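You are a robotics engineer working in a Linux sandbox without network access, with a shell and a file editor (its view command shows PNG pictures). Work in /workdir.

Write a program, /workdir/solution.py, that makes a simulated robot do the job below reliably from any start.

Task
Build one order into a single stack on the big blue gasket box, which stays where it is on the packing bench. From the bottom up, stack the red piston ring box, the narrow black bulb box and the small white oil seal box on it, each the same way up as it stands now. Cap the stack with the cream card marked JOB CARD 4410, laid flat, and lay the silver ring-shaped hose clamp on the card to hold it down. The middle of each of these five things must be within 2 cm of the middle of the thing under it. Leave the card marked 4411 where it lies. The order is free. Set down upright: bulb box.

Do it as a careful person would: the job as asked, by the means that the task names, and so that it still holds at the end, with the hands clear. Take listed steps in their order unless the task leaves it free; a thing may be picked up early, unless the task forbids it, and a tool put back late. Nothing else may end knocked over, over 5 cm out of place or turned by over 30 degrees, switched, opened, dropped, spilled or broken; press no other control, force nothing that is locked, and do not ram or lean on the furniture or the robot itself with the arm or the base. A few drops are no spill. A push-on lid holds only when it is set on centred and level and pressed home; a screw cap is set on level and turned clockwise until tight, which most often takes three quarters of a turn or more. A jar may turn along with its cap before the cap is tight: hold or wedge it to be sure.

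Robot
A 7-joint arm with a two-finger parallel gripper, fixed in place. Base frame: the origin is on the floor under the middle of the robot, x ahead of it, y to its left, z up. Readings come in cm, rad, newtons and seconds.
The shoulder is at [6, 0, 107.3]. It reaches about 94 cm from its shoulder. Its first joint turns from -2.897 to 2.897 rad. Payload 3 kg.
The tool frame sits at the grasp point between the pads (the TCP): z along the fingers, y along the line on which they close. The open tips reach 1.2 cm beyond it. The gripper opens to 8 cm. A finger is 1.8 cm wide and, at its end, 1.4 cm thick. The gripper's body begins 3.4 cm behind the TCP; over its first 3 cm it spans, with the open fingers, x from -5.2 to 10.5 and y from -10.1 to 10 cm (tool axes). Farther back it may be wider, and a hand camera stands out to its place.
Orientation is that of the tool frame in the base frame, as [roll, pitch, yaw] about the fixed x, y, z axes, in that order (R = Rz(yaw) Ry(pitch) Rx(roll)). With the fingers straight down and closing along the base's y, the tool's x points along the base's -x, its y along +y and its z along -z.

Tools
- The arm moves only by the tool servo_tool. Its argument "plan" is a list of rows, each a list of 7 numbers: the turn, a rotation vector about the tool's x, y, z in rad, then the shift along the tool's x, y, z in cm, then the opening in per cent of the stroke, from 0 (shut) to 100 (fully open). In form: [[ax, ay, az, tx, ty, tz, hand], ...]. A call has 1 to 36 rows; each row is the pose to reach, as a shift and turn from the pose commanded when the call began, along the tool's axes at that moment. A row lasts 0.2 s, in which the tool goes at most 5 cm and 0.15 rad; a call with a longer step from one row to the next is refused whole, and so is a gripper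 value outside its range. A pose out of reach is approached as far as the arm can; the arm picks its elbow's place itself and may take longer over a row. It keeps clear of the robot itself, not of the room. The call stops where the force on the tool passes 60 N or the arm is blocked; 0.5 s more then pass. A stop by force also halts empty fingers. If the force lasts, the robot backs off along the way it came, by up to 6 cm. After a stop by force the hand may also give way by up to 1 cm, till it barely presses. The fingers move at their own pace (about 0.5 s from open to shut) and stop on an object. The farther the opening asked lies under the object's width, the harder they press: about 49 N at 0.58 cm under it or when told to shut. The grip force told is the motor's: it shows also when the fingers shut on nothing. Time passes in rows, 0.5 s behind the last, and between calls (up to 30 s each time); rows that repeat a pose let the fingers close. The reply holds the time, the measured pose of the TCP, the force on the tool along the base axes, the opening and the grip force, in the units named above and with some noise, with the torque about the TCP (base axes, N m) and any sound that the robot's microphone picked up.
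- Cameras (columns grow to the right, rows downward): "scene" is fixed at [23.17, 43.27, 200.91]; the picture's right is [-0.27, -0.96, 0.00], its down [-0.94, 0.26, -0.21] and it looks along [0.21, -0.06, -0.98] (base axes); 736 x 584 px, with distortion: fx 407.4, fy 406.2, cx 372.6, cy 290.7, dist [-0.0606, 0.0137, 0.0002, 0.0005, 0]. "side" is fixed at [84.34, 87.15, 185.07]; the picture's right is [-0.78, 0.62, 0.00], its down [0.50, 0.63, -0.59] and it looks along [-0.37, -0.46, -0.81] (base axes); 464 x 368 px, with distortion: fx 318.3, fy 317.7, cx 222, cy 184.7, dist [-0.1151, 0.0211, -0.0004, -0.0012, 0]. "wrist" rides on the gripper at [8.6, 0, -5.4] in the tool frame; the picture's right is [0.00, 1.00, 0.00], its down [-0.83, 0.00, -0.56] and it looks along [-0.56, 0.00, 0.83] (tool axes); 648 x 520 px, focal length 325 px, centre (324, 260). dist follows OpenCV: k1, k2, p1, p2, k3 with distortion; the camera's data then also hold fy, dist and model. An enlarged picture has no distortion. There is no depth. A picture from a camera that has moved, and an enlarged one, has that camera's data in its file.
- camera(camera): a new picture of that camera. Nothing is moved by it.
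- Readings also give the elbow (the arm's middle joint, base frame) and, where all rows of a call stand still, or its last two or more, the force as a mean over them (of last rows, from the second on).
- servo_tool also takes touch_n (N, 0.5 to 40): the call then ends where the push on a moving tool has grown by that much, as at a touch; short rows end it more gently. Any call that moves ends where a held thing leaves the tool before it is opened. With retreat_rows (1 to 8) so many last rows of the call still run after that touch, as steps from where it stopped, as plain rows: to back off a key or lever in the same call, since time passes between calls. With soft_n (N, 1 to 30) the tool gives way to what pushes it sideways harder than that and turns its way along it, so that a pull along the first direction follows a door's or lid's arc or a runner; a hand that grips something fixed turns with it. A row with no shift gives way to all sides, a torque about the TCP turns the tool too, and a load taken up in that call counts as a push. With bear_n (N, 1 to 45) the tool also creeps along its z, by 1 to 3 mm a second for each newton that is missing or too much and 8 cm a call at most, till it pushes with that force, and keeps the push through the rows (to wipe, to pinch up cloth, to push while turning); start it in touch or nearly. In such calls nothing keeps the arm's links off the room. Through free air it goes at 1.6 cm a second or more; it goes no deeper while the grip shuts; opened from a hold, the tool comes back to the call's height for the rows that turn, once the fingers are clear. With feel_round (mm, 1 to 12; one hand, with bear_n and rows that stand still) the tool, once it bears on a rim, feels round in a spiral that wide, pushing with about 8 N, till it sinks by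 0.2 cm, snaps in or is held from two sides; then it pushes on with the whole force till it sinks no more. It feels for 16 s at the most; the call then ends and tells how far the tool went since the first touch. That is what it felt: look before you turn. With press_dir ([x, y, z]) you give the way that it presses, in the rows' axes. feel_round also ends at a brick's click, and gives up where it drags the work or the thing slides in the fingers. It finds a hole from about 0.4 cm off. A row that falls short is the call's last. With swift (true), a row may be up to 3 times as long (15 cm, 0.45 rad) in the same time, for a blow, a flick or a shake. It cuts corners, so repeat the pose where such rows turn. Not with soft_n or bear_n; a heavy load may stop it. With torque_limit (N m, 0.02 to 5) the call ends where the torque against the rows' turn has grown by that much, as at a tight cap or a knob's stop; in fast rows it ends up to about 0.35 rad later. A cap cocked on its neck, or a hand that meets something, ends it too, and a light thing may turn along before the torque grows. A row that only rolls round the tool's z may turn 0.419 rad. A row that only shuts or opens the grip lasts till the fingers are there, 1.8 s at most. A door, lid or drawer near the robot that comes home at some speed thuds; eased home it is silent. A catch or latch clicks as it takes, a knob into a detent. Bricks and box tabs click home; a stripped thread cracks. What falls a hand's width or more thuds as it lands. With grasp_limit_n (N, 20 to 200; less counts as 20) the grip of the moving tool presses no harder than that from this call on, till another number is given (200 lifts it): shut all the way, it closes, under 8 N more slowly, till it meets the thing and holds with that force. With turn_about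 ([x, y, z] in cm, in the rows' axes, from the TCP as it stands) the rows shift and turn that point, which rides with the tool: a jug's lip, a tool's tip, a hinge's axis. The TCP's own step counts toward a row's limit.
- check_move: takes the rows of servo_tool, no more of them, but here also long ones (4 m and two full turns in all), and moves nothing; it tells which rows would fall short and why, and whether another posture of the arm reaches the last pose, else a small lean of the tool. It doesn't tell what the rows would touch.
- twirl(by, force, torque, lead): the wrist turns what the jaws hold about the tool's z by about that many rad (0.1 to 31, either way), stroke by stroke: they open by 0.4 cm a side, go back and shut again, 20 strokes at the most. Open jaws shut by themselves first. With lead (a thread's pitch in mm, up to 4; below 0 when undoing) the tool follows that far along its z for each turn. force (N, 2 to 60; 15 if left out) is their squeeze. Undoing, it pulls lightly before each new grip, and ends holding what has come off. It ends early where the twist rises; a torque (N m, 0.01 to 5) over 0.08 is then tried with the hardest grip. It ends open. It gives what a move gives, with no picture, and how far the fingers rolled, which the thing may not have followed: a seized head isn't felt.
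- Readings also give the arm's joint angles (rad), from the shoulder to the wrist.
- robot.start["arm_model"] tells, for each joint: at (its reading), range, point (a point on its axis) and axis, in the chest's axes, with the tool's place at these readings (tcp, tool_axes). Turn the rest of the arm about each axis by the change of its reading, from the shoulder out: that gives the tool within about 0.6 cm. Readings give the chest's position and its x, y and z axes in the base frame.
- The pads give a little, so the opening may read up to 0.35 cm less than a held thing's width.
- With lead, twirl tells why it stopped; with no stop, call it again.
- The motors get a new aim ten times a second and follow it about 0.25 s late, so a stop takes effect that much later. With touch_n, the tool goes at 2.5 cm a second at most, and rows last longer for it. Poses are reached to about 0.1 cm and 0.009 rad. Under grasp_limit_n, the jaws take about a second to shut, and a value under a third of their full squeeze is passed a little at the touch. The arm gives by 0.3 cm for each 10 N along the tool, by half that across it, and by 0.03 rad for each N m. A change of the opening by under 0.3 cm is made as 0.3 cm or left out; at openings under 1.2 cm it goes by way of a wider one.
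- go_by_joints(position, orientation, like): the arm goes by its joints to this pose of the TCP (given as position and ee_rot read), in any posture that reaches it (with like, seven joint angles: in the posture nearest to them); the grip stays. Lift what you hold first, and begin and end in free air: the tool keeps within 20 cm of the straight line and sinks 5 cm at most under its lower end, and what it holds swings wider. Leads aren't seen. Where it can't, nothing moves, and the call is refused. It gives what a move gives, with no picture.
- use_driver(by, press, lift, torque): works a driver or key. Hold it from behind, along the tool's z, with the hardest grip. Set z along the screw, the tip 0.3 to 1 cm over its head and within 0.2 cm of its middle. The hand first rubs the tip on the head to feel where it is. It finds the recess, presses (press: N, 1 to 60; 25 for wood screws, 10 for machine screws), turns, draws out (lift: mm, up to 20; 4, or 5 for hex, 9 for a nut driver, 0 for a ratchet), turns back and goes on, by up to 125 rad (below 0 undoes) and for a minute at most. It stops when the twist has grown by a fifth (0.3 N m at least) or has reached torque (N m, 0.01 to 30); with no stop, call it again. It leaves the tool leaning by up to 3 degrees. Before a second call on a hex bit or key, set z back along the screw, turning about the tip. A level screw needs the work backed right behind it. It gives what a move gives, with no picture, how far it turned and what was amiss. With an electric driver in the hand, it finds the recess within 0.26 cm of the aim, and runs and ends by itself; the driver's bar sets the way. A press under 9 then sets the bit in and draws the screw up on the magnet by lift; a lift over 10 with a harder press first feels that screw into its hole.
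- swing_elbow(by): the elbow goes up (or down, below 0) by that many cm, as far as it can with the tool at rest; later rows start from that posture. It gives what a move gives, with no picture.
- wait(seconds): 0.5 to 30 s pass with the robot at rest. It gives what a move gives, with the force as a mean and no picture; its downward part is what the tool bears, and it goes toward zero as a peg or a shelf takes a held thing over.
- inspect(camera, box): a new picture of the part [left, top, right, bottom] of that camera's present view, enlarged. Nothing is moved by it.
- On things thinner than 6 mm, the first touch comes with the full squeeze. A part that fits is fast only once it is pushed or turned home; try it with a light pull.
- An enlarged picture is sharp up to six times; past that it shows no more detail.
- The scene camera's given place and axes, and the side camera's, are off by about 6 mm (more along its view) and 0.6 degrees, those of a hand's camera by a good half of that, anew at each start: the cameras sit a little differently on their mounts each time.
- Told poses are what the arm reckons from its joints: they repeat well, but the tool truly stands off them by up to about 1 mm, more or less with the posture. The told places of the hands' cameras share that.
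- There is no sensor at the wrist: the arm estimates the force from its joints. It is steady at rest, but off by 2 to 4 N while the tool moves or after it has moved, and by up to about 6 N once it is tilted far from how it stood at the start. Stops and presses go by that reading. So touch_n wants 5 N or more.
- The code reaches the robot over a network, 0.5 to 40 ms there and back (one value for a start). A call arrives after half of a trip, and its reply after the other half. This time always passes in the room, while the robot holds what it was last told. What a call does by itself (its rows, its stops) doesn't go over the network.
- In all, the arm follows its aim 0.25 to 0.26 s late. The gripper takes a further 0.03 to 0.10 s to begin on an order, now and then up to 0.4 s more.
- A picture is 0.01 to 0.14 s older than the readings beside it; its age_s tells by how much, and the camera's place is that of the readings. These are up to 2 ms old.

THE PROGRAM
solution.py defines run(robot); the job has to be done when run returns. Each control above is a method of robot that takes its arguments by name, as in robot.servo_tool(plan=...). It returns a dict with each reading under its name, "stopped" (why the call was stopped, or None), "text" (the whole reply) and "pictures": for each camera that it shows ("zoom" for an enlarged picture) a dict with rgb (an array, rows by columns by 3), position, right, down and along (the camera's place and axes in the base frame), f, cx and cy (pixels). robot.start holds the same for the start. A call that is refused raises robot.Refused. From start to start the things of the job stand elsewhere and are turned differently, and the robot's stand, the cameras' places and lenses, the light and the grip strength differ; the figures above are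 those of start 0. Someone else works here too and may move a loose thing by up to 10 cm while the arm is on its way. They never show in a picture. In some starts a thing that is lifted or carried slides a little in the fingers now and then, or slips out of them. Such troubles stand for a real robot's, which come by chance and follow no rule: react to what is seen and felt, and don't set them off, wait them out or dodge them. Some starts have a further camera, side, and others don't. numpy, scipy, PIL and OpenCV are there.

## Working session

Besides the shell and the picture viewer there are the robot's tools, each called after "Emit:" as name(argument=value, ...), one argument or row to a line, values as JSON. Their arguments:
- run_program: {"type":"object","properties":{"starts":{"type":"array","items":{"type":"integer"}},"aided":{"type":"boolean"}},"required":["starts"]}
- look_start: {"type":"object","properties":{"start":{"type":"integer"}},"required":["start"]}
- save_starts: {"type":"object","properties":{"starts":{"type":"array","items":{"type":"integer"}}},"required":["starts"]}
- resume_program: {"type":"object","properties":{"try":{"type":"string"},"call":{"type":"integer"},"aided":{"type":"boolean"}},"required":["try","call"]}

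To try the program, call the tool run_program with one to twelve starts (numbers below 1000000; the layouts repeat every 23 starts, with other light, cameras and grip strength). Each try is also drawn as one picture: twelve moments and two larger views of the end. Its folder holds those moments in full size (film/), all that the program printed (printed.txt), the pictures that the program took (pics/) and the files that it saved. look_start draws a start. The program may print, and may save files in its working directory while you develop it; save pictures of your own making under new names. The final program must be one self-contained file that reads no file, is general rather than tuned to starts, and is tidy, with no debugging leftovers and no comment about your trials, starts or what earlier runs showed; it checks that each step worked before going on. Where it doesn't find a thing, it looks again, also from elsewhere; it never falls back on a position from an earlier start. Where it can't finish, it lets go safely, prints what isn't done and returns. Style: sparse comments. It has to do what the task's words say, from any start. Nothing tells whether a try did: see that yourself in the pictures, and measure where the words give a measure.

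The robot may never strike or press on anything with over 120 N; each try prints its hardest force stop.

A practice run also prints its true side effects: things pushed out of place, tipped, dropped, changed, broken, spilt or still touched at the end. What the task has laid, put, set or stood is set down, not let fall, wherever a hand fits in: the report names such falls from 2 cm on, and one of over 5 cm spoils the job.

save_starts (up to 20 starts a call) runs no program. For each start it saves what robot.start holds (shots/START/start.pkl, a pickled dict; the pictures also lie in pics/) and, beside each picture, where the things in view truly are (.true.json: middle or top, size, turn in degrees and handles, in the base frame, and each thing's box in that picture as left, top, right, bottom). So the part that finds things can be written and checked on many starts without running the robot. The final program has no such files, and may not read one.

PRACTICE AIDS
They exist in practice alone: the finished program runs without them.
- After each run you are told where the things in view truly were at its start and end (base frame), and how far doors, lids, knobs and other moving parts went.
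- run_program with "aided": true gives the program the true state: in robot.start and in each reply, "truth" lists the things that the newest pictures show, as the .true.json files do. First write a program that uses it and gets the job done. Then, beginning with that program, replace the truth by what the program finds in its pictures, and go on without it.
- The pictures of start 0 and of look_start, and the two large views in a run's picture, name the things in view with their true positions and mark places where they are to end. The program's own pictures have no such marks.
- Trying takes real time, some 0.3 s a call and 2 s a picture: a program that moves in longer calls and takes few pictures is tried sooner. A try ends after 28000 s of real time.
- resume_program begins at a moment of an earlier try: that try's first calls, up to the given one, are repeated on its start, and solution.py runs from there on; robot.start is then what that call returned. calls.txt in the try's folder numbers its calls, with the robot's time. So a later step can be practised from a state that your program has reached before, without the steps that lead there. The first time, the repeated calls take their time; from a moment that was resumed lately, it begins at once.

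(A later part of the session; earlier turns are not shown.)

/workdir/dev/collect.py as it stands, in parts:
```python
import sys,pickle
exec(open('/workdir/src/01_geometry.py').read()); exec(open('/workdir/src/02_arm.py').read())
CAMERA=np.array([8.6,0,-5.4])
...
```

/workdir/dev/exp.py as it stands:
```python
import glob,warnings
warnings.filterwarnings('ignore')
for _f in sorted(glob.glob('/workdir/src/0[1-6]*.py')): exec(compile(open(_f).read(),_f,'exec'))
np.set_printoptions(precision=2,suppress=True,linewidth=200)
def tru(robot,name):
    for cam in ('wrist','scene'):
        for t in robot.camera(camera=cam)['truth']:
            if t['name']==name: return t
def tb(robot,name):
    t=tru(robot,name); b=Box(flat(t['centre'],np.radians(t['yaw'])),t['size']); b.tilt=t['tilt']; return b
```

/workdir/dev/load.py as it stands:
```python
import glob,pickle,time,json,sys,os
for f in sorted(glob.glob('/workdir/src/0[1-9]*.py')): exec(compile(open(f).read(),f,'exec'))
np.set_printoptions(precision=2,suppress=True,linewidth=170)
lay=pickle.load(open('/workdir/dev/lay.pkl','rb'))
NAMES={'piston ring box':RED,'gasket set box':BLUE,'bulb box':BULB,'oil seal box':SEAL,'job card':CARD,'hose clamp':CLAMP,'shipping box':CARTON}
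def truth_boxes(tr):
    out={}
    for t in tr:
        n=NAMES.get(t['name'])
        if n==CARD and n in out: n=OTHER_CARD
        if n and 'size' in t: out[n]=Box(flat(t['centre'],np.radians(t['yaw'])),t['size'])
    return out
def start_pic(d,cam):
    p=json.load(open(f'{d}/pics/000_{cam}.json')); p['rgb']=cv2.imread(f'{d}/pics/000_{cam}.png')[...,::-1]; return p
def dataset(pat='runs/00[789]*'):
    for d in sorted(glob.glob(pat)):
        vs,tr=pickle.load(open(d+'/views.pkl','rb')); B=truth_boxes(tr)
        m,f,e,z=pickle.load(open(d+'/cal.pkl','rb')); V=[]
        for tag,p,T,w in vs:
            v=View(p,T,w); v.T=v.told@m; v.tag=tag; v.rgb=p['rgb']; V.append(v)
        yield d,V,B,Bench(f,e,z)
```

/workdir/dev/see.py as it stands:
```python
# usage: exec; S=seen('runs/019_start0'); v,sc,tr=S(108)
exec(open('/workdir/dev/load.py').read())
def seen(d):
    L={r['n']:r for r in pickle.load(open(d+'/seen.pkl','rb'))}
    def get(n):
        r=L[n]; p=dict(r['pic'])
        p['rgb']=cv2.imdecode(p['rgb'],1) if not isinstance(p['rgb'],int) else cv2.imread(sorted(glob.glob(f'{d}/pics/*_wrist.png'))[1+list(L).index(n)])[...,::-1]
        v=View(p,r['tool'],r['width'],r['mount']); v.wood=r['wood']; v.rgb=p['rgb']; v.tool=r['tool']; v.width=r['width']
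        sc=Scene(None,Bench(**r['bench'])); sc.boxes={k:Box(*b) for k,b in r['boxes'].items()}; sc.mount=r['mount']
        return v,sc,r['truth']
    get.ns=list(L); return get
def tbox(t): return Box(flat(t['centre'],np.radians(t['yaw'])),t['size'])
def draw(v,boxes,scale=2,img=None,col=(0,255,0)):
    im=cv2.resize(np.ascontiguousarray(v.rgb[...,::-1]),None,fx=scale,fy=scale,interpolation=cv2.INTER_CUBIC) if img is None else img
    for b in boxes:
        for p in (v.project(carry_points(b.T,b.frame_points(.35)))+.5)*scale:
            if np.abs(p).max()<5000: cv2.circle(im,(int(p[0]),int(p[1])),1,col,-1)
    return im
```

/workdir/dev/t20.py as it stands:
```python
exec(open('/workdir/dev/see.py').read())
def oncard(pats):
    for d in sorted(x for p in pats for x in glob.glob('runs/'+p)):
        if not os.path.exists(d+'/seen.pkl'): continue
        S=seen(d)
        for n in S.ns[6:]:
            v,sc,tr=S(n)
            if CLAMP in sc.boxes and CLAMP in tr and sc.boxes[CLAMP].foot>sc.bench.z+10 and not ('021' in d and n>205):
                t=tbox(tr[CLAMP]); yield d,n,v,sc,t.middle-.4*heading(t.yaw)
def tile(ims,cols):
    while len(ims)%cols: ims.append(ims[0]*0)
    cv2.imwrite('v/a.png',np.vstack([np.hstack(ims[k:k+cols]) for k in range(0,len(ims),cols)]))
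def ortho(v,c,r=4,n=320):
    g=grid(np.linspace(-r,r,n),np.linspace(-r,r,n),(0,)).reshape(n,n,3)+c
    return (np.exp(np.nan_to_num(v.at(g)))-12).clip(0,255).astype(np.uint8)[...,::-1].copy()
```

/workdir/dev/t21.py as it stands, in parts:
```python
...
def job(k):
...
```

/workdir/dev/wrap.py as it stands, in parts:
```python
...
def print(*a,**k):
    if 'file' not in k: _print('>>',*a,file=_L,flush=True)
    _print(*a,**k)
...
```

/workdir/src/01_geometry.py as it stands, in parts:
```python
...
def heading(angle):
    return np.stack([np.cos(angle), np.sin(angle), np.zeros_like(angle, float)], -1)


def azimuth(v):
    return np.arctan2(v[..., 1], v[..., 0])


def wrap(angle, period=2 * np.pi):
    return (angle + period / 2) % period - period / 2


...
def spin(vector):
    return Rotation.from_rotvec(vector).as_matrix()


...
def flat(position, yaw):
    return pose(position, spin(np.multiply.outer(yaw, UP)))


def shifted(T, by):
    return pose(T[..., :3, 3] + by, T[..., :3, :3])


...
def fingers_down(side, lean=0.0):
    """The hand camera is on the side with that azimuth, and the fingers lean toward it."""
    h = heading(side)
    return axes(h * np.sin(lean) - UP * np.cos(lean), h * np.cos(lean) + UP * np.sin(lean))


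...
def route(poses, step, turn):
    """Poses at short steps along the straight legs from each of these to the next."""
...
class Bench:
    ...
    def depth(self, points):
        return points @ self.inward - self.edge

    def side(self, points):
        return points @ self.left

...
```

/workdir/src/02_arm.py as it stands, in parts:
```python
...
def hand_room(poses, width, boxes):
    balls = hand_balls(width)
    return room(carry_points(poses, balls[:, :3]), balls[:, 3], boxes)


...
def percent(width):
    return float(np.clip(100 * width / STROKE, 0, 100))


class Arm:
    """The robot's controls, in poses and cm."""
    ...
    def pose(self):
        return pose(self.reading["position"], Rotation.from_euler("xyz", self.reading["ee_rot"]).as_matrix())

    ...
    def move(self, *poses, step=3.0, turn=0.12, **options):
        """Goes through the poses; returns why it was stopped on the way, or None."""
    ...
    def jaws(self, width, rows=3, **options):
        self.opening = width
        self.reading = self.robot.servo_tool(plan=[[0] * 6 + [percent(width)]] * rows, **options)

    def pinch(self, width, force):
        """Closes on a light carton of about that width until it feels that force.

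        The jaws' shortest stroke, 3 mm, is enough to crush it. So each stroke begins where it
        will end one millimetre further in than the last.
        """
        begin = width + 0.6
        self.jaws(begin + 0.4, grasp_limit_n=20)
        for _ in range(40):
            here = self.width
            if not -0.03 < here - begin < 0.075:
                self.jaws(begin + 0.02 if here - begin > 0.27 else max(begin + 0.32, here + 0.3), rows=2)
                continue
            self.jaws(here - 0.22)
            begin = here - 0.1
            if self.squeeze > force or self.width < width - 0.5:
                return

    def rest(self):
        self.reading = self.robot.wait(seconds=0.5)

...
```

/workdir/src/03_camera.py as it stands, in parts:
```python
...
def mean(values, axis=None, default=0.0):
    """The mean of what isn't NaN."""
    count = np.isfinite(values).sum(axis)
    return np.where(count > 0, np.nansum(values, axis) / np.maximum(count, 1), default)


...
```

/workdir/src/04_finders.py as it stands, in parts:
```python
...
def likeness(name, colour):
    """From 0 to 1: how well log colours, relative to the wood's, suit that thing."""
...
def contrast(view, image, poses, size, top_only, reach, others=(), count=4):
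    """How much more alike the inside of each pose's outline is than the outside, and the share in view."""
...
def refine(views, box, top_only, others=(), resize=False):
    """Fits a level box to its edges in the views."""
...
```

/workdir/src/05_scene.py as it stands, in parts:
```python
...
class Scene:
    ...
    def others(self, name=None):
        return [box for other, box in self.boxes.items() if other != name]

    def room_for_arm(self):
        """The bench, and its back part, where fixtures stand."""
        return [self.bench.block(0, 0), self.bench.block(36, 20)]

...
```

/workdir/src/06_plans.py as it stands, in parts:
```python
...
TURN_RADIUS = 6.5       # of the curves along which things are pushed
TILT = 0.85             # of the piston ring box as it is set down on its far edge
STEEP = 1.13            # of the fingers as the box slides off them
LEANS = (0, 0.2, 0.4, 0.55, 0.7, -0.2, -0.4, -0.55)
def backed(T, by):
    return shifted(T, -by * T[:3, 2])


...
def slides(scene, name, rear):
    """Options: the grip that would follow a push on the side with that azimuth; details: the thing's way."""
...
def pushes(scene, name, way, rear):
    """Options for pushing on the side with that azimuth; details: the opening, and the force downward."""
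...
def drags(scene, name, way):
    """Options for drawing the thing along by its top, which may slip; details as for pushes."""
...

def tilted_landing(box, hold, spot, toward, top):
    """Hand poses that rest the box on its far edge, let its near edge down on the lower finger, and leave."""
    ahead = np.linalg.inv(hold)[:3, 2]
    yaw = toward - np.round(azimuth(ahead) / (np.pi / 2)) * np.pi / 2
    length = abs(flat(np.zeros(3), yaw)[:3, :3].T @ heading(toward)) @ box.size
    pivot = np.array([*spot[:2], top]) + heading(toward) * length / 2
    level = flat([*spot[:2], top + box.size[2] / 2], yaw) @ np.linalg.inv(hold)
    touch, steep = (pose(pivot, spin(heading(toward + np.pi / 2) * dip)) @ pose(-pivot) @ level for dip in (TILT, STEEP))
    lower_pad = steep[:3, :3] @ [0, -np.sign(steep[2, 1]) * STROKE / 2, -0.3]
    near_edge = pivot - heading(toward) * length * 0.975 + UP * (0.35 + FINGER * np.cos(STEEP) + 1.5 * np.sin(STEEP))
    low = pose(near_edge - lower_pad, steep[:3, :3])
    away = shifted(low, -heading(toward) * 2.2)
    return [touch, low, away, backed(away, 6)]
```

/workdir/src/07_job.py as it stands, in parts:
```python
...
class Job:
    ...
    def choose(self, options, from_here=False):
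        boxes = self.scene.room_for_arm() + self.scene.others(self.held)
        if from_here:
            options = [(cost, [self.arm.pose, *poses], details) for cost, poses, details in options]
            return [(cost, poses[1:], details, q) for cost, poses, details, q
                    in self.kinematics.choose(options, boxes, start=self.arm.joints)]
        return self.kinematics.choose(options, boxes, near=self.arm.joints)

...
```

View /workdir/v/a.png

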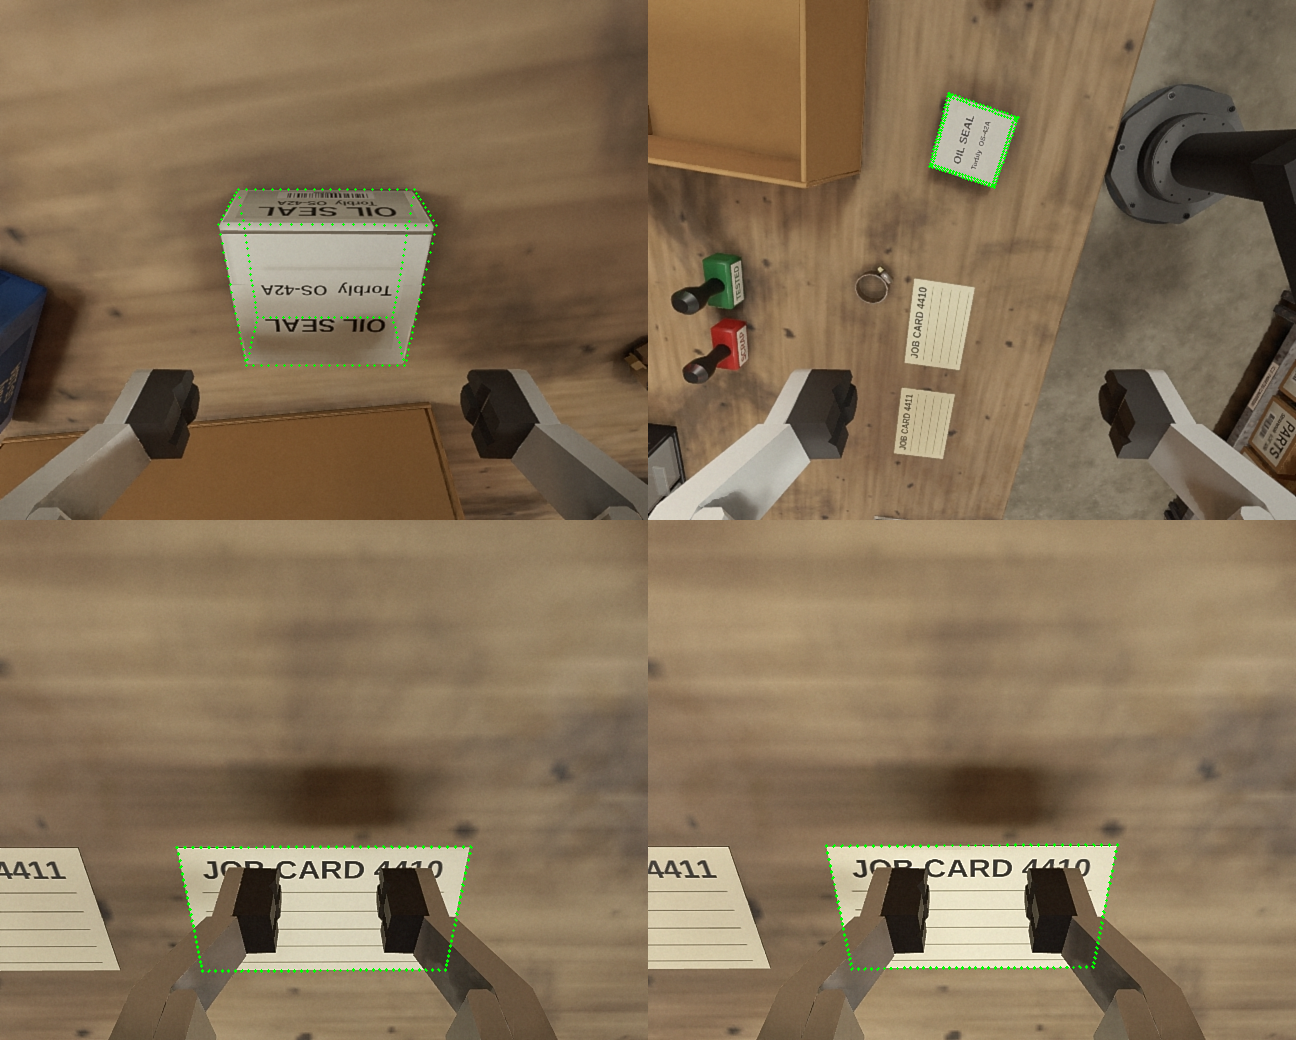

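```bash
cd /workdir && cat > dev/t23.py <<'E'
exec(open('/workdir/dev/t20.py').read())
import re
def lastlooks(pats):
    for d in sorted(x for p in pats for x in glob.glob('runs/'+p)):
        if not os.path.exists(d+'/seen.pkl'): continue
        S=seen(d); done=set()
        for name,n in re.findall(r'last_look (.*)\n\s+#(\d+) view',open(d+'/log.txt').read()):
            try: v,sc,tr=S(int(n))
            except Exception as e: continue
            key=(name,tuple((v.eye/3).round()))
            if key in done: continue
            done.add(key); yield d,int(n),name,v,sc,tr
def stays(sc,name,v,box):
    o=sc.others(name); fit=refine([v],box,name in PALE,o); im=likeness(name,v.image-v.wood).astype(np.float32)
    s=max(np.mean([contrast(v,im,fit.T[None],fit.size,top,r,o,8)[0][0] for r in (.2,.5)]) for top in {name in PALE,False})
    return s,fit
if __name__=='__main__':
  rng=np.random.default_rng(0)
  for d,n,name,v,sc,tr in lastlooks(sys.argv[1:]):
    if name==CLAMP: continue
    b=sc.boxes[name]; s,fit=stays(sc,name,v,b); neg=[]
    for r in (1,1.5,2,3,5):
        neg.append(max(stays(sc,name,v,Box(shifted(b.T,r*heading(b.yaw+a)),b.size))[0] for a in np.arange(4)*np.pi/2))
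    print(d[5:],n,name[:8],f'{s:.2f}',(fit.middle-b.middle)[:2],np.array(neg))
E
python dev/t23.py '022*' '032*' 2>&1 | tail -70
```

```text
022_start1 33 piston r 0.90 [-0.06 -0.02] [0.9  0.25 0.23 0.18 0.21]
022_start1 46 piston r 0.58 [-0.17  0.07] [0.38 0.38 0.33 0.43 0.45]
022_start1 69 bulb box 0.86 [-0.19  0.04] [0.86 0.86 0.86 0.2  0.23]
022_start1 102 oil seal 0.90 [-0.07 -0.03] [0.9  0.25 0.21 0.23 0.18]
022_start1 138 job card 0.81 [-0.04  0.02] [0.33 0.39 0.38 0.33 0.28]
022_start1 159 job card 0.76 [0.02 0.03] [0.83 0.38 0.34 0.34 0.22]
022_start1 223 job card 0.84 [0.03 0.01] [0.9  0.41 0.42 0.32 0.27]
022_start1 240 job card 0.81 [-0.01  0.06] [0.98 0.4  0.4  0.3  0.28]
022_start1 340 job card 0.85 [-0.02  0.01] [0.94 0.39 0.34 0.31 0.24]
022_start2 33 piston r 0.76 [-0.01  0.02] [0.76 0.27 0.21 0.22 0.42]
022_start2 46 piston r 0.67 [0.12 0.1 ] [0.67 0.41 0.41 0.16 0.24]
022_start3 33 piston r 0.76 [ 0.05 -0.02] [0.78 0.25 0.21 0.19 0.48]
022_start3 46 piston r 0.23 [0.28 0.15] [0.68 0.35 0.36 0.13 0.18]
022_start3 69 bulb box 0.73 [ 0.01 -0.02] [ 0.08  0.12  0.1   0.13 -0.02]
022_start3 102 oil seal 0.69 [ 0.01 -0.05] [0.67 0.31 0.26 0.18 0.13]
022_start3 141 job card 0.88 [-0.01 -0.04] [0.34 0.39 0.42 0.34 0.28]
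022_start3 154 job card 0.93 [-0.02 -0.05] [0.93 0.39 0.32 0.29 0.27]
022_start3 167 job card 0.81 [-0.08 -0.02] [0.81 0.82 0.81 0.41 0.4 ]
022_start4 33 piston r 0.82 [0.03 0.05] [0.78 0.28 0.23 0.2  0.19]
022_start4 46 piston r 0.34 [0.32 0.29] [0.53 0.43 0.37 0.2  0.46]
022_start5 33 piston r 0.84 [0.   0.01] [0.84 0.24 0.24 0.19 0.19]
022_start5 46 piston r 0.65 [0.06 0.06] [0.35 0.35 0.35 0.2  0.4 ]
022_start6 34 piston r 0.86 [-0.02 -0.03] [0.86 0.25 0.26 0.21 0.21]
022_start6 47 piston r 0.59 [0.17 0.05] [0.52 0.38 0.59 0.23 0.2 ]
022_start6 70 bulb box 0.76 [0.03 0.01] [0.76 0.23 0.21 0.18 0.05]
022_start6 106 oil seal 0.64 [ 0.01 -0.03] [0.82 0.3  0.29 0.18 0.12]
022_start6 145 job card 0.99 [-0.01 -0.02] [0.37 0.41 0.39 0.33 0.29]
022_start6 158 job card 0.92 [ 0.04 -0.03] [0.92 0.93 0.38 0.36 0.36]
022_start7 33 piston r 0.70 [-0.17  0.  ] [0.7  0.67 0.2  0.2  0.45]
022_start7 51 piston r 0.52 [0.05 0.  ] [0.52 0.52 0.33 0.32 0.37]
022_start7 69 piston r 0.70 [-0.05  0.01] [0.7  0.7  0.28 0.45 0.21]
022_start7 92 piston r 0.80 [-0.14 -0.05] [0.79 0.78 0.24 0.4  0.35]
022_start7 105 piston r 0.74 [-0.   -0.05] [0.74 0.28 0.23 0.18 0.17]
022_start7 118 piston r 0.74 [-0.01 -0.05] [0.77 0.26 0.24 0.19 0.15]
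022_start7 153 piston r 0.76 [-0.06 -0.05] [0.75 0.25 0.23 0.19 0.14]
022_start7 166 piston r 0.78 [0.03 0.1 ] [0.8  0.29 0.23 0.21 0.13]
022_start7 184 piston r 0.77 [0.06 0.02] [0.24 0.26 0.24 0.17 0.12]
022_start7 197 piston r 0.83 [0.04 0.05] [0.63 0.28 0.24 0.17 0.11]
022_start7 210 piston r 0.11 [1.06 0.83] [0.23 0.22 0.21 0.22 0.16]
022_start7 246 piston r 0.19 [0.48 0.34] [0.7  0.7  0.4  0.12 0.2 ]
022_start9 33 piston r 0.84 [0.06 0.03] [0.84 0.26 0.24 0.2  0.19]
022_start9 46 piston r 0.52 [0.08 0.02] [0.45 0.37 0.29 0.23 0.24]
032_start1 33 piston r 0.91 [-0.03  0.04] [0.39 0.38 0.35 0.32 0.49]
032_start1 46 piston r 0.61 [-0.02  0.13] [0.61 0.3  0.3  0.2  0.28]
032_start1 69 bulb box 0.85 [-0.09  0.08] [0.85 0.85 0.85 0.21 0.22]
032_start1 102 oil seal 0.91 [-0.06  0.03] [0.91 0.26 0.2  0.23 0.28]
032_start1 160 job card 0.84 [0.01 0.01] [0.74 0.64 0.64 0.31 0.22]
032_start1 186 job card 0.96 [-0.02  0.02] [0.96 0.96 0.97 0.25 0.24]
032_start4 33 piston r 0.87 [-0.03 -0.12] [0.39 0.35 0.36 0.31 0.47]
032_start4 46 piston r 0.60 [0.05 0.09] [0.62 0.5  0.47 0.27 0.4 ]
032_start5 33 piston r 0.84 [-0.01 -0.15] [0.85 0.3  0.31 0.31 0.56]
032_start5 46 piston r 0.54 [0.07 0.04] [0.54 0.54 0.48 0.21 0.21]
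032_start5 69 bulb box 0.88 [-0.07 -0.01] [ 0.89  0.18  0.09  0.12 -0.09]
032_start5 109 oil seal 0.35 [-0.   -0.05] [0.21 0.28 0.22 0.23 0.11]
```

```bash
cd /workdir && python - <<'E'
import re
s=open('src/06_plans.py').read()
a=s.index('def tilted_landing')
s=s[:a]+'''def tilted_landing(box, hold, spot, toward, top):
    """Hand poses that rest the box on its far edge, open, let its near edge down on the lower finger, and leave."""
    hand, ahead, across = np.linalg.inv(hold), heading(toward), heading(toward + np.pi / 2)
    lying = flat([*spot[:2], top + box.size[2] / 2], toward - np.round(azimuth(hand[:3, 2]) / (np.pi / 2)) * np.pi / 2)
    length, level = abs(ahead @ lying[:3, :3]) @ box.size, lying @ hand
    pivot = np.array([*spot[:2], top]) + ahead * length / 2
    touch = pose(pivot, spin(across * TILT)) @ pose(-pivot) @ level
    lower = -np.sign(level[2, 1])
    poses = [touch, shifted(touch, -lower * touch[:3, 1] * (STROKE - box.size[2]) / 2)]
    for dip, under in ((TILT + 0.1, 1.6), (STEEP, 0.2), (STEEP, -1.2)):
        R = spin(across * dip) @ level[:3, :3]
        tip = pivot + ahead * (under - length) + UP * (0.35 + FINGER * np.cos(dip))
        poses.append(pose(tip - R @ [0, lower * STROKE / 2, TIP], R))
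    return poses + [backed(poses[-1], 6)]
'''
s=s.replace('TILT = 0.85 ','TILT = 0.65 ').replace('STEEP = 1.13 ','STEEP = 1.05 ')
open('src/06_plans.py','w').write(s)
s=open('src/02_arm.py').read()
s=s.replace('''    def pinch(self''','''    def open_toward(self, T, width):
        """Opens the jaws evenly on a short way to T."""
        d, w = gap(self.pose, T)
        rows = np.linspace([0] * 6 + [percent(self.width)], [*w, *d, percent(width)], 11)[1:].tolist()
        self.opening, self.reading = width, self.robot.servo_tool(plan=rows)

    def pinch(self''')
open('src/02_arm.py','w').write(s)
E
cat > solution.py <<'E'
exec(open('/workdir/dev/exp.py').read())
def run(robot):
    arm=Arm(robot); arm.opening=0; T=arm.pose
    toward=azimuth(T[:3,2]); ah=heading(toward)
    blue=tb(robot,'gasket set box'); red=tb(robot,'piston ring box'); red.size=np.array([10,10,3.]); blue.size=np.array([20,14,3.5])
    hold=np.linalg.inv(T)@pose(red.middle,spin(heading(toward+np.pi/2)*.85)@flat(np.zeros(3),toward)[:3,:3]); hold[1,3]=0
    print('hold',hold[:3,3])
    def show(tag):
        t=[t for t in arm.reading['truth'] if t['name']=='piston ring box'][0]; a=np.radians(t['tilt']); c=(np.array(t['centre'])-blue.middle)@ah
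        print(tag,f"c {c:.2f} far {c+5*np.cos(a)-1.5*np.sin(a):.2f} t{t['tilt']} dip {np.degrees(np.arcsin(-arm.pose[2,2])):.0f}",end=' | ')
    P=tilted_landing(red,hold,blue.middle,toward,blue.top)
    arm.move(shifted(P[0],1.5*UP)); print(arm.move(shifted(P[0],-.8*UP),step=.15,touch_n=6) and 'touch', arm.pose[:3,3]-P[0][:3,3]); show('touch')
    arm.open_toward(P[1],8); show('open')
    for k in (2,3,4):
        for Q in route([P[k-1],P[k]],1.,.1)[1:]:
            arm.move(Q,step=.3,turn=.03); show(k)
E
for r in 032_start1 032_start4 032_start5; do sed -n 52,54p runs/$r/calls.txt | cut -c1-100; done
```

```text
52 89.6 s servo_tool
53 94.2 s servo_tool
54 96.1 s servo_tool
52 93.0 s servo_tool
53 97.6 s servo_tool
54 99.5 s servo_tool
52 93.3 s servo_tool
53 97.8 s servo_tool
54 99.6 s servo_tool
```

Emit:
resume_program(
  try="032_start4",
  call=52,
  aided=true,
)

```text
start 4: the program ran to its end; ended at 114 s after 15 calls; force stops 0; side effects: none; picture: runs/033_start4/film.png
truly, at the start (base frame, cm): piston ring box middle [75.3, 4.9, 90.1], turned 91.0 degrees; gasket set box middle [68.0, 26.4, 90.4], turned 132.0 degrees; bulb box middle [38.5, 50.0, 92.6], turned -33.0 degrees; oil seal box middle [49.7, 44.0, 90.1], turned 61.0 degrees; job card middle [33.7, 61.4, 88.7], turned -48.0 degrees; hose clamp middle [24.7, 51.0, 89.2], turned 10.0 degrees
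truly, at the end (base frame, cm): piston ring box middle [70.4, 29.3, 93.6], turned 53.0 degrees; gasket set box middle [68.0, 26.4, 90.4], turned 132.0 degrees; bulb box middle [38.5, 50.0, 92.6], turned -33.0 degrees; oil seal box middle [49.7, 44.0, 90.1], turned 61.0 degrees; job card middle [33.7, 61.4, 88.7], turned -48.0 degrees; hose clamp middle [24.7, 51.0, 89.2], turned 10.0 degrees; packing bench top centre drawer middle [70.0, 33.6, 76.2], slid to 0.0 (shut 0.0, open 40.0); shipping box middle [72.2, 52.0, 95.1], turned -48.0 degrees; packing bench middle centre drawer middle [70.0, 33.6, 64.7], slid to 0.0 (shut 0.0, open 40.0); label printer print button middle [104.5, 15.6, 98.4], slid to -0.0 (shut 0.0, open 0.6); packing bench bottom centre drawer middle [70.0, 33.6, 53.2], slid to 0.0 (shut 0.0, open 40.0)
truly, parts that move: label printer print button slides from 0 (shut) to 6 (open) mm: -0 at the start, -0 to -0 on the way, -0 at the end; packing bench top centre drawer slides from 0 (shut) to 400 (open) mm: 0 at the start, 0 to 0 on the way, 0 at the end; packing bench middle centre drawer slides from 0 (shut) to 400 (open) mm: 0 at the start, 0 to 0 on the way, 0 at the end; label printer lid turns from 0 (shut) to 95 (open) degrees: -0 at the start, -0 to -0 on the way, -0 at the end; packing bench bottom centre drawer slides from 0 (shut) to 400 (open) mm: 0 at the start, 0 to 0 on the way, 0 at the end
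hold [0.01 0.   4.4 ]
touch [-0.02 -0.01 -0.08]
touch c 1.92 far 5.01 t37 dip 37 | open c 3.20 far 6.71 t31 dip 38 | 2 c 3.76 far 8.76 t0 dip 38 | 2 c 3.76 far 8.76 t0 dip 40 | 2 c 3.76 far 8.76 t0 dip 42 | 2 c 3.76 far 8.76 t0 dip 43 | 3 c 3.76 far 8.76 t0 dip 47 | 3 c 3.76 far 8.76 t0 dip 51 | 3 c 3.76 far 8.76 t0 dip 56 | 3 c 3.76 far 8.76 t0 dip 60 | 4 c 3.76 far 8.76 t0 dip 60 | 4 c 3.76 far 8.76 t0 dip 60 |
```

```bash
cd /workdir && python - <<'E'
s=open('solution.py').read()
a=s.index("    arm.open_toward")
s=s[:a]+'''    arm.jaws(8,rows=1); show('open')
    for k in range(6): arm.rest(); show(f"{arm.reading['clock']:.1f}")
'''
s=s.replace("t=[t for t in arm.reading['truth'] if t['name']=='piston ring box'][0]","t=([t for t in arm.reading.get('truth',[]) if t['name']=='piston ring box'] or [tru(robot,'piston ring box')])[0]")
open('solution.py','w').write(s)
E
```

```text
(no output)
```

Emit:
resume_program(
  try="032_start4",
  call=52,
  aided=true,
)

```text
start 4: the program ran to its end; ended at 105 s after 11 calls; force stops 0; side effects: ring box is still touched; picture: runs/034_start4/film.png
truly, at the start (base frame, cm): piston ring box middle [75.3, 4.9, 90.1], turned 91.0 degrees; gasket set box middle [68.0, 26.4, 90.4], turned 132.0 degrees; bulb box middle [38.5, 50.0, 92.6], turned -33.0 degrees; oil seal box middle [49.7, 44.0, 90.1], turned 61.0 degrees; job card middle [33.7, 61.4, 88.7], turned -48.0 degrees; hose clamp middle [24.7, 51.0, 89.2], turned 10.0 degrees
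truly, at the end (base frame, cm): piston ring box middle [68.9, 27.4, 95.3], turned 51.0 degrees; gasket set box middle [68.0, 26.4, 90.4], turned 132.0 degrees; bulb box middle [38.5, 50.0, 92.6], turned -33.0 degrees; oil seal box middle [49.7, 44.0, 90.1], turned 61.0 degrees; job card middle [33.7, 61.4, 88.7], turned -48.0 degrees; hose clamp middle [24.7, 51.0, 89.2], turned 10.0 degrees; packing bench top centre drawer middle [70.0, 33.6, 76.2], slid to 0.0 (shut 0.0, open 40.0); shipping box middle [72.2, 52.0, 95.1], turned -48.0 degrees; packing bench middle centre drawer middle [70.0, 33.6, 64.7], slid to 0.0 (shut 0.0, open 40.0); label printer print button middle [104.5, 15.6, 98.4], slid to -0.0 (shut 0.0, open 0.6); label printer lid middle [110.1, 29.7, 103.3], turned to -0.0 degrees (shut 0.0, open 95.0)
truly, parts that move: packing bench top centre drawer slides from 0 (shut) to 400 (open) mm: 0 at the start, 0 to 0 on the way, 0 at the end; label printer print button slides from 0 (shut) to 6 (open) mm: -0 at the start, -0 to -0 on the way, -0 at the end; packing bench middle centre drawer slides from 0 (shut) to 400 (open) mm: 0 at the start, 0 to 0 on the way, 0 at the end; label printer lid turns from 0 (shut) to 95 (open) degrees: -0 at the start, -0 to -0 on the way, -0 at the end
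hold [0.01 0.   4.4 ]
touch [ 0.01 -0.03 -0.02]
touch c 1.91 far 5.00 t37 dip 37 | open c 1.34 far 5.48 t21 dip 37 | 99.4 c 1.34 far 5.48 t21 dip 37 | 100.5 c 1.34 far 5.48 t21 dip 37 | 101.5 c 1.34 far 5.48 t21 dip 37 | 102.5 c 1.34 far 5.48 t21 dip 37 | 103.5 c 1.34 far 5.48 t21 dip 37 | 104.5 c 1.34 far 5.48 t21 dip 37 |
```

```bash
cd /workdir && python - <<'E'
s=open('src/06_plans.py').read()
a=s.index('def tilted_landing')
s=s[:a]+'''def tilted_landing(box, hold, spot, toward, top):
    """Hand poses that rest the box on its far edge, let its near edge down on the lower finger, and leave."""
    hand, ahead, across = np.linalg.inv(hold), heading(toward), heading(toward + np.pi / 2)
    middle = np.array([*spot[:2], top]) - 0.4 * ahead       # it glides ahead a little
    lying = flat(middle + UP * box.size[2] / 2, toward - np.round(azimuth(hand[:3, 2]) / (np.pi / 2)) * np.pi / 2)
    length, level = abs(ahead @ lying[:3, :3]) @ box.size, lying @ hand
    pivot = middle + ahead * length / 2
    poses = [pose(pivot, spin(across * TILT)) @ pose(-pivot) @ level]
    for dip, under in ((TILT, 1.6), (TILT + 0.1, 0.5), (STEEP, 0), (STEEP, -1.2)):
        R = spin(across * dip) @ level[:3, :3]
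        tip = pivot + ahead * (under - length) + UP * (0.35 + FINGER * np.cos(dip))
        poses.append(pose(tip - R @ [0, -np.sign(level[2, 1]) * STROKE / 2, TIP], R))
    return poses + [backed(poses[-1], 6)]
'''
open('src/06_plans.py','w').write(s)
s=open('src/02_arm.py').read()
a=s.index('    def open_toward'); b=s.index('    def pinch')
open('src/02_arm.py','w').write(s[:a]+s[b:])
s=open('solution.py').read()
a=s.index("    for k in range(6): arm.rest()")
s=s[:a]+'''    for k in (1,2,3,4): arm.move(P[k],step=.3,turn=.03); show(k)
'''
open('solution.py','w').write(s)
E
```

```text
(no output)
```

Emit:
resume_program(
  try="032_start4",
  call=52,
  aided=true,
)

```text
start 4: the program ran to its end; ended at 106 s after 9 calls; force stops 0; side effects: none; picture: runs/035_start4/film.png
truly, at the start (base frame, cm): piston ring box middle [75.3, 4.9, 90.1], turned 91.0 degrees; gasket set box middle [68.0, 26.4, 90.4], turned 132.0 degrees; bulb box middle [38.5, 50.0, 92.6], turned -33.0 degrees; oil seal box middle [49.7, 44.0, 90.1], turned 61.0 degrees; job card middle [33.7, 61.4, 88.7], turned -48.0 degrees; hose clamp middle [24.7, 51.0, 89.2], turned 10.0 degrees
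truly, at the end (base frame, cm): piston ring box middle [68.4, 27.0, 93.6], turned 51.0 degrees; gasket set box middle [68.0, 26.5, 90.4], turned 132.0 degrees; bulb box middle [38.5, 50.0, 92.6], turned -33.0 degrees; oil seal box middle [49.7, 44.0, 90.1], turned 61.0 degrees; job card middle [33.7, 61.4, 88.7], turned -48.0 degrees; hose clamp middle [24.7, 51.0, 89.2], turned 10.0 degrees; packing bench top centre drawer middle [70.0, 33.6, 76.2], slid to 0.0 (shut 0.0, open 40.0); shipping box middle [72.2, 52.0, 95.1], turned -48.0 degrees; packing bench middle centre drawer middle [70.0, 33.6, 64.7], slid to 0.0 (shut 0.0, open 40.0); label printer print button middle [104.5, 15.6, 98.4], slid to -0.0 (shut 0.0, open 0.6); packing bench bottom centre drawer middle [70.0, 33.6, 53.2], slid to 0.0 (shut 0.0, open 40.0)
truly, parts that move: packing bench top centre drawer slides from 0 (shut) to 400 (open) mm: 0 at the start, 0 to 0 on the way, 0 at the end; label printer print button slides from 0 (shut) to 6 (open) mm: -0 at the start, -0 to -0 on the way, -0 at the end; packing bench middle centre drawer slides from 0 (shut) to 400 (open) mm: 0 at the start, 0 to 0 on the way, 0 at the end; label printer lid turns from 0 (shut) to 95 (open) degrees: -0 at the start, -0 to -0 on the way, -0 at the end; packing bench bottom centre drawer slides from 0 (shut) to 400 (open) mm: 0 at the start, 0 to 0 on the way, 0 at the end
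hold [0.01 0.   4.4 ]
touch [ 0.02 -0.03 -0.07]
touch c 1.56 far 4.65 t37 dip 37 | open c 0.99 far 5.17 t20 dip 37 | 1 c 0.78 far 5.36 t12 dip 37 | 2 c 0.72 far 5.72 t0 dip 43 | 3 c 0.72 far 5.72 t0 dip 60 | 4 c 0.72 far 5.72 t0 dip 60 |
```

Emit:
resume_program(
  try="032_start5",
  call=52,
  aided=true,
)

```text
start 5: the program ran to its end; ended at 106 s after 9 calls; force stops 0; side effects: none; picture: runs/036_start5/film.png
truly, at the start (base frame, cm): piston ring box middle [79.9, 13.9, 88.8], turned 84.0 degrees; gasket set box middle [61.5, 41.1, 89.0], turned -84.0 degrees; bulb box middle [12.5, 73.7, 91.3], turned 110.0 degrees; oil seal box middle [44.0, 59.6, 88.8], turned -50.0 degrees; job card middle [27.1, 75.6, 87.3], turned -42.0 degrees; hose clamp middle [36.4, 78.6, 87.9], turned -85.0 degrees
truly, at the end (base frame, cm): piston ring box middle [61.4, 41.3, 92.3], turned 63.0 degrees; gasket set box middle [61.5, 41.2, 89.0], turned -84.0 degrees; bulb box middle [12.5, 73.7, 91.3], turned 110.0 degrees; oil seal box middle [44.0, 59.6, 88.8], turned -50.0 degrees; job card middle [27.1, 75.6, 87.3], turned -42.0 degrees; hose clamp middle [36.4, 78.6, 87.9], turned -85.0 degrees; packing bench top centre drawer middle [66.1, 51.6, 74.8], slid to 0.0 (shut 0.0, open 40.0); shipping box middle [66.4, 70.1, 93.8], turned -42.0 degrees; packing bench middle centre drawer middle [66.1, 51.6, 63.3], slid to 0.0 (shut 0.0, open 40.0); label printer print button middle [102.2, 37.1, 97.1], slid to -0.0 (shut 0.0, open 0.6)
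truly, parts that move: label printer print button slides from 0 (shut) to 6 (open) mm: -0 at the start, -0 to -0 on the way, -0 at the end; packing bench top centre drawer slides from 0 (shut) to 400 (open) mm: 0 at the start, 0 to 0 on the way, 0 at the end; label printer lid turns from 0 (shut) to 95 (open) degrees: -0 at the start, -0 to -0 on the way, -0 at the end; packing bench middle centre drawer slides from 0 (shut) to 400 (open) mm: 0 at the start, 0 to 0 on the way, 0 at the end; packing bench top right drawer slides from 0 (shut) to 400 (open) mm: 0 at the start, 0 to 0 on the way, 0 at the end
hold [-0.02  0.    4.57]
touch [-0.03 -0.04  0.07]
touch c 1.43 far 4.44 t38 dip 37 | open c 0.58 far 4.66 t22 dip 37 | 1 c 0.48 far 5.02 t13 dip 37 | 2 c 0.12 far 4.83 t9 dip 43 | 3 c 0.12 far 5.12 t0 dip 60 | 4 c 0.12 far 5.12 t0 dip 60 |
```

```bash
cd /workdir; cat > dev/t24.py <<'E'
__name__='x'
exec(open('/workdir/dev/t21.py').read()); exec(open('/workdir/dev/t20.py').read())
def jobat(d,n):
    J=job(int(d.split('start')[1])%23); v,sc,tr=seen('runs/'+d)(n); sc.arm=J.arm; J.scene=sc; J.bench=sc.bench; return J,v,tr
E
cat > /tmp/a.py <<'E'
exec(open('/workdir/dev/t24.py').read())
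print(seen('runs/032_start4').ns)
J,v,tr=jobat('032_start4',65); sc=J.scene
for n,b in sc.boxes.items(): print(n,sc.bench.depth(b.middle).round(1),sc.bench.side(b.middle).round(1),b.foot,b.top,np.degrees(b.yaw-sc.bench.facing).round())
box=sc.boxes[RED]; under=sc.boxes[BLUE]
rears = box.yaw + np.arange(4) * np.pi / 2
offsets = heading(rears) @ (box.middle - under.middle); print(offsets)
rear=rears[offsets.argmax()]
for camera, lean in itertools.product((1, -1), (0.08, 0.3,  0.55)):
    R = fingers_down(rear + (camera < 0) * np.pi, camera * lean)
    corner = box.middle + heading(rear) * (5 + 1.5 * np.tan(lean))
    T=pose(corner - R @ [-0.9 * camera, 0, TIP], R)
    print(camera,lean,{n:hand_room(T,6,[b]).round(1) for n,b in sc.boxes.items()},[hand_room(T,6,[b]).round(1) for b in sc.room_for_arm()])
print(pushes(sc,RED,np.array([box.T,shifted(box.T,-2.5*heading(rear))]),rear))
E
python /tmp/a.py | cut -c1-400 | sed 's/np.float64//g' | head -30
```

```text
[5, 9, 13, 17, 21, 25, 29, 33, 42, 46, 61, 65, 70, 75, 80, 85, 90]
carton 38.0 -10.5 88.6672437143253 101.6672437143253 0.0
gasket box 17.7 -26.5 88.6672437143253 92.1672437143253 89.0
piston ring box 20.2 -26.2 92.1672437143253 95.1672437143253 9.0
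job card 4410 16.0 22.5 88.6672437143253 88.7172437143253 90.0
job card 4411 16.0 39.5 88.6672437143253 88.7172437143253 90.0
oil seal box 16.0 -1.2 88.6672437143253 91.6672437143253 18.0
bulb box 11.8 10.8 88.6672437143253 96.6672437143253 104.0
hose clamp 1.9 21.1 88.66724371432531 89.8672437143253 -23.0
[ 2.57 -0.1  -2.57  0.1 ]
1 0.08 {'carton': (-2.2), 'gasket box': (1.5), 'piston ring box': (0.1), 'job card 4410': (33.4), 'job card 4411': (49.7), 'oil seal box': (14.3), 'bulb box': (26.0), 'hose clamp': (40.5)} [(5.0), (-0.9)]
1 0.3 {'carton': (-0.4), 'gasket box': (1.6), 'piston ring box': (0.3), 'job card 4410': (33.4), 'job card 4411': (49.8), 'oil seal box': (14.0), 'bulb box': (25.8), 'hose clamp': (40.1)} [(5.1), (0.8)]
1 0.55 {'carton': (-0.1), 'gasket box': (1.8), 'piston ring box': (0.1), 'job card 4410': (33.2), 'job card 4411': (49.8), 'oil seal box': (13.6), 'bulb box': (25.4), 'hose clamp': (39.7)} [(5.1), (3.0)]
-1 0.08 {'carton': (-2.7), 'gasket box': (1.5), 'piston ring box': (0.1), 'job card 4410': (33.4), 'job card 4411': (49.7), 'oil seal box': (14.3), 'bulb box': (26.0), 'hose clamp': (40.5)} [(5.0), (5.0)]
-1 0.3 {'carton': (-1.9), 'gasket box': (1.6), 'piston ring box': (0.3), 'job card 4410': (33.4), 'job card 4411': (49.8), 'oil seal box': (14.0), 'bulb box': (25.8), 'hose clamp': (40.1)} [(5.1), (6.1)]
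-1 0.55 {'carton': (-1.2), 'gasket box': (1.2), 'piston ring box': (-1.8), 'job card 4410': (33.2), 'job card 4411': (49.8), 'oil seal box': (13.6), 'bulb box': (25.4), 'hose clamp': (39.7)} [(4.7), (7.6)]
[]
```

```bash
cd /workdir && cat > /tmp/a.py <<'E'
exec(open('/workdir/dev/t24.py').read())
for k in range(23):
    J=job(k); sc=J.scene; b=sc.bench; s0=b.side(J.shoulder)
    print(k,f'sh {b.depth(J.shoulder):.0f}',*[f"{n[:4]}({b.depth(x.middle):.0f},{b.side(x.middle)-s0:.0f},{np.degrees(wrap(x.yaw-b.facing,np.pi/2 if n in(RED,SEAL) else np.pi)):.0f})" for n in STACK+(CARTON,) if (x:=sc.boxes.get(n))])
J=job(10); sc=J.scene
for rear in sc.boxes[RED].yaw+np.arange(4)*np.pi/2:
    if np.cos(rear-sc.bench.facing)>-.2:
        s=slides(sc,RED,rear); c=J.choose(s); print(np.degrees(wrap(rear-sc.bench.facing)),len(s),len(c),[(len(pushes(sc,RED,w,rear)),len(drags(sc,RED,route(w,1,1)[:6]))) for _,_,w,_ in c[:4]])
E
python /tmp/a.py
```

```text
0 sh -57 gask(10,-8,-27) pist(5,-50,-39) bulb(5,44,-17) oil (10,18,-24) job (16,36,-90) hose(19,18,3) cart(38,3,0)
1 sh -52 gask(14,-5,6) pist(8,-23,36) bulb(23,12,-8) oil (12,9,-9) job (16,38,-90) hose(25,40,-46) cart(38,5,0)
2 sh -56 gask(10,-13,-41) pist(10,-42,-14) bulb(6,35,-36) oil (19,9,-31) job (16,34,-90) hose(18,24,88) cart(38,1,0)
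3 sh -49 gask(15,-26,89) pist(13,-51,-28) bulb(2,13,-46) oil (12,-4,-7) job (16,25,-90) hose(10,15,20) cart(38,-8,0)
4 sh -46 gask(18,-22,-90) pist(9,-43,-41) bulb(12,15,-75) oil (16,3,19) job (16,27,-90) hose(2,26,-32) cart(38,-6,0)
5 sh -54 gask(13,-14,48) pist(5,-46,36) bulb(5,44,62) oil (15,12,-8) job (16,35,-90) hose(25,30,47) cart(38,2,0)
6 sh -45 gask(10,-4,70) pist(5,-24,-1) bulb(9,47,-4) oil (10,17,36) job (16,39,-90) hose(20,19,-50) cart(38,6,0)
7 sh -56 gask(7,-8,3) pist(27,-25,-21) bulb(9,37,-11) oil (7,13,-31) job (16,36,-90) hose(22,21,-62) cart(38,3,0)
8 sh -46 gask(12,-16,24) pist(15,-36,-33) bulb(18,7,-79) oil (4,24,32) job (16,29,-90) hose(11,14,-59) cart(38,-4,0)
9 sh -55 gask(10,-11,-38) pist(7,-47,-36) bulb(26,22,43) oil (6,12,-22) job (16,33,-90) hose(5,37,13) cart(38,0,0)
10 sh -57 gask(12,-10,11) pist(27,-30,43) bulb(4,12,39) oil (15,5,5) job (16,27,-90) hose(9,34,57) cart(38,-6,0)
11 sh -47 gask(11,-6,37) pist(15,-45,42) bulb(19,12,56) oil (6,15,44) job (16,36,-90) hose(10,33,82) cart(38,3,0)
12 sh -50 gask(10,-16,-6) pist(15,-42,26) bulb(16,7,-38) oil (5,8,26) job (16,34,-90) hose(14,21,37) cart(38,1,0)
13 sh -46 gask(8,-13,-85) pist(13,-45,-11) bulb(13,33,-85) oil (8,14,-30) job (16,42,-90) hose(23,32,-78) cart(38,9,0)
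14 sh -60 gask(12,-18,79) pist(5,-51,-36) bulb(15,21,86) oil (27,27,-4) job (16,39,-90) hose(21,8,-61) cart(38,6,0)
15 sh -52 gask(13,-11,37) pist(20,-51,-14) bulb(19,22,76) oil (9,14,-8) job (16,36,-90) hose(22,14,88) cart(38,3,0)
16 sh -57 gask(8,-21,13) pist(18,-39,4) bulb(9,33,89) oil (12,16,22) job (16,38,-90) hose(9,41,-42) cart(38,5,0)
17 sh -45 gask(13,-34,16) pist(9,-53,-35) bulb(25,10,59) oil (6,5,32) job (16,23,-90) hose(4,-5,-66) cart(38,-10,0)
18 sh -49 gask(10,-19,54) pist(14,-49,24) bulb(9,21,9) oil (4,3,36) job (16,25,-90) hose(22,4,-31) cart(38,-8,0)
19 sh -41 gask(10,-10,54) pist(16,-33,39) bulb(25,30,-40) oil (4,11,-21) job (16,31,-90) hose(20,21,-64) cart(38,-2,0)
20 sh -45 gask(15,-13,78) pist(14,-42,-37) bulb(12,36,-1) oil (8,23,-21) job (16,45,-90) hose(17,29,28) cart(38,12,0)
21 sh -43 gask(8,-14,76) pist(10,-46,6) bulb(6,17,76) oil (4,5,18) job (16,34,-90) hose(17,11,-37) cart(38,1,0)
22 sh -51 gask(14,-25,9) pist(15,-42,9) bulb(3,3,48) oil (17,-6,-18) job (16,24,-90) hose(24,22,79) cart(38,-9,0)
-46.99999999999998 36 20 [(0, 8), (0, 8), (0, 8), (0, 8)]
43.00000000000002 32 21 [(0, 11), (0, 11), (0, 11), (0, 11)]
```

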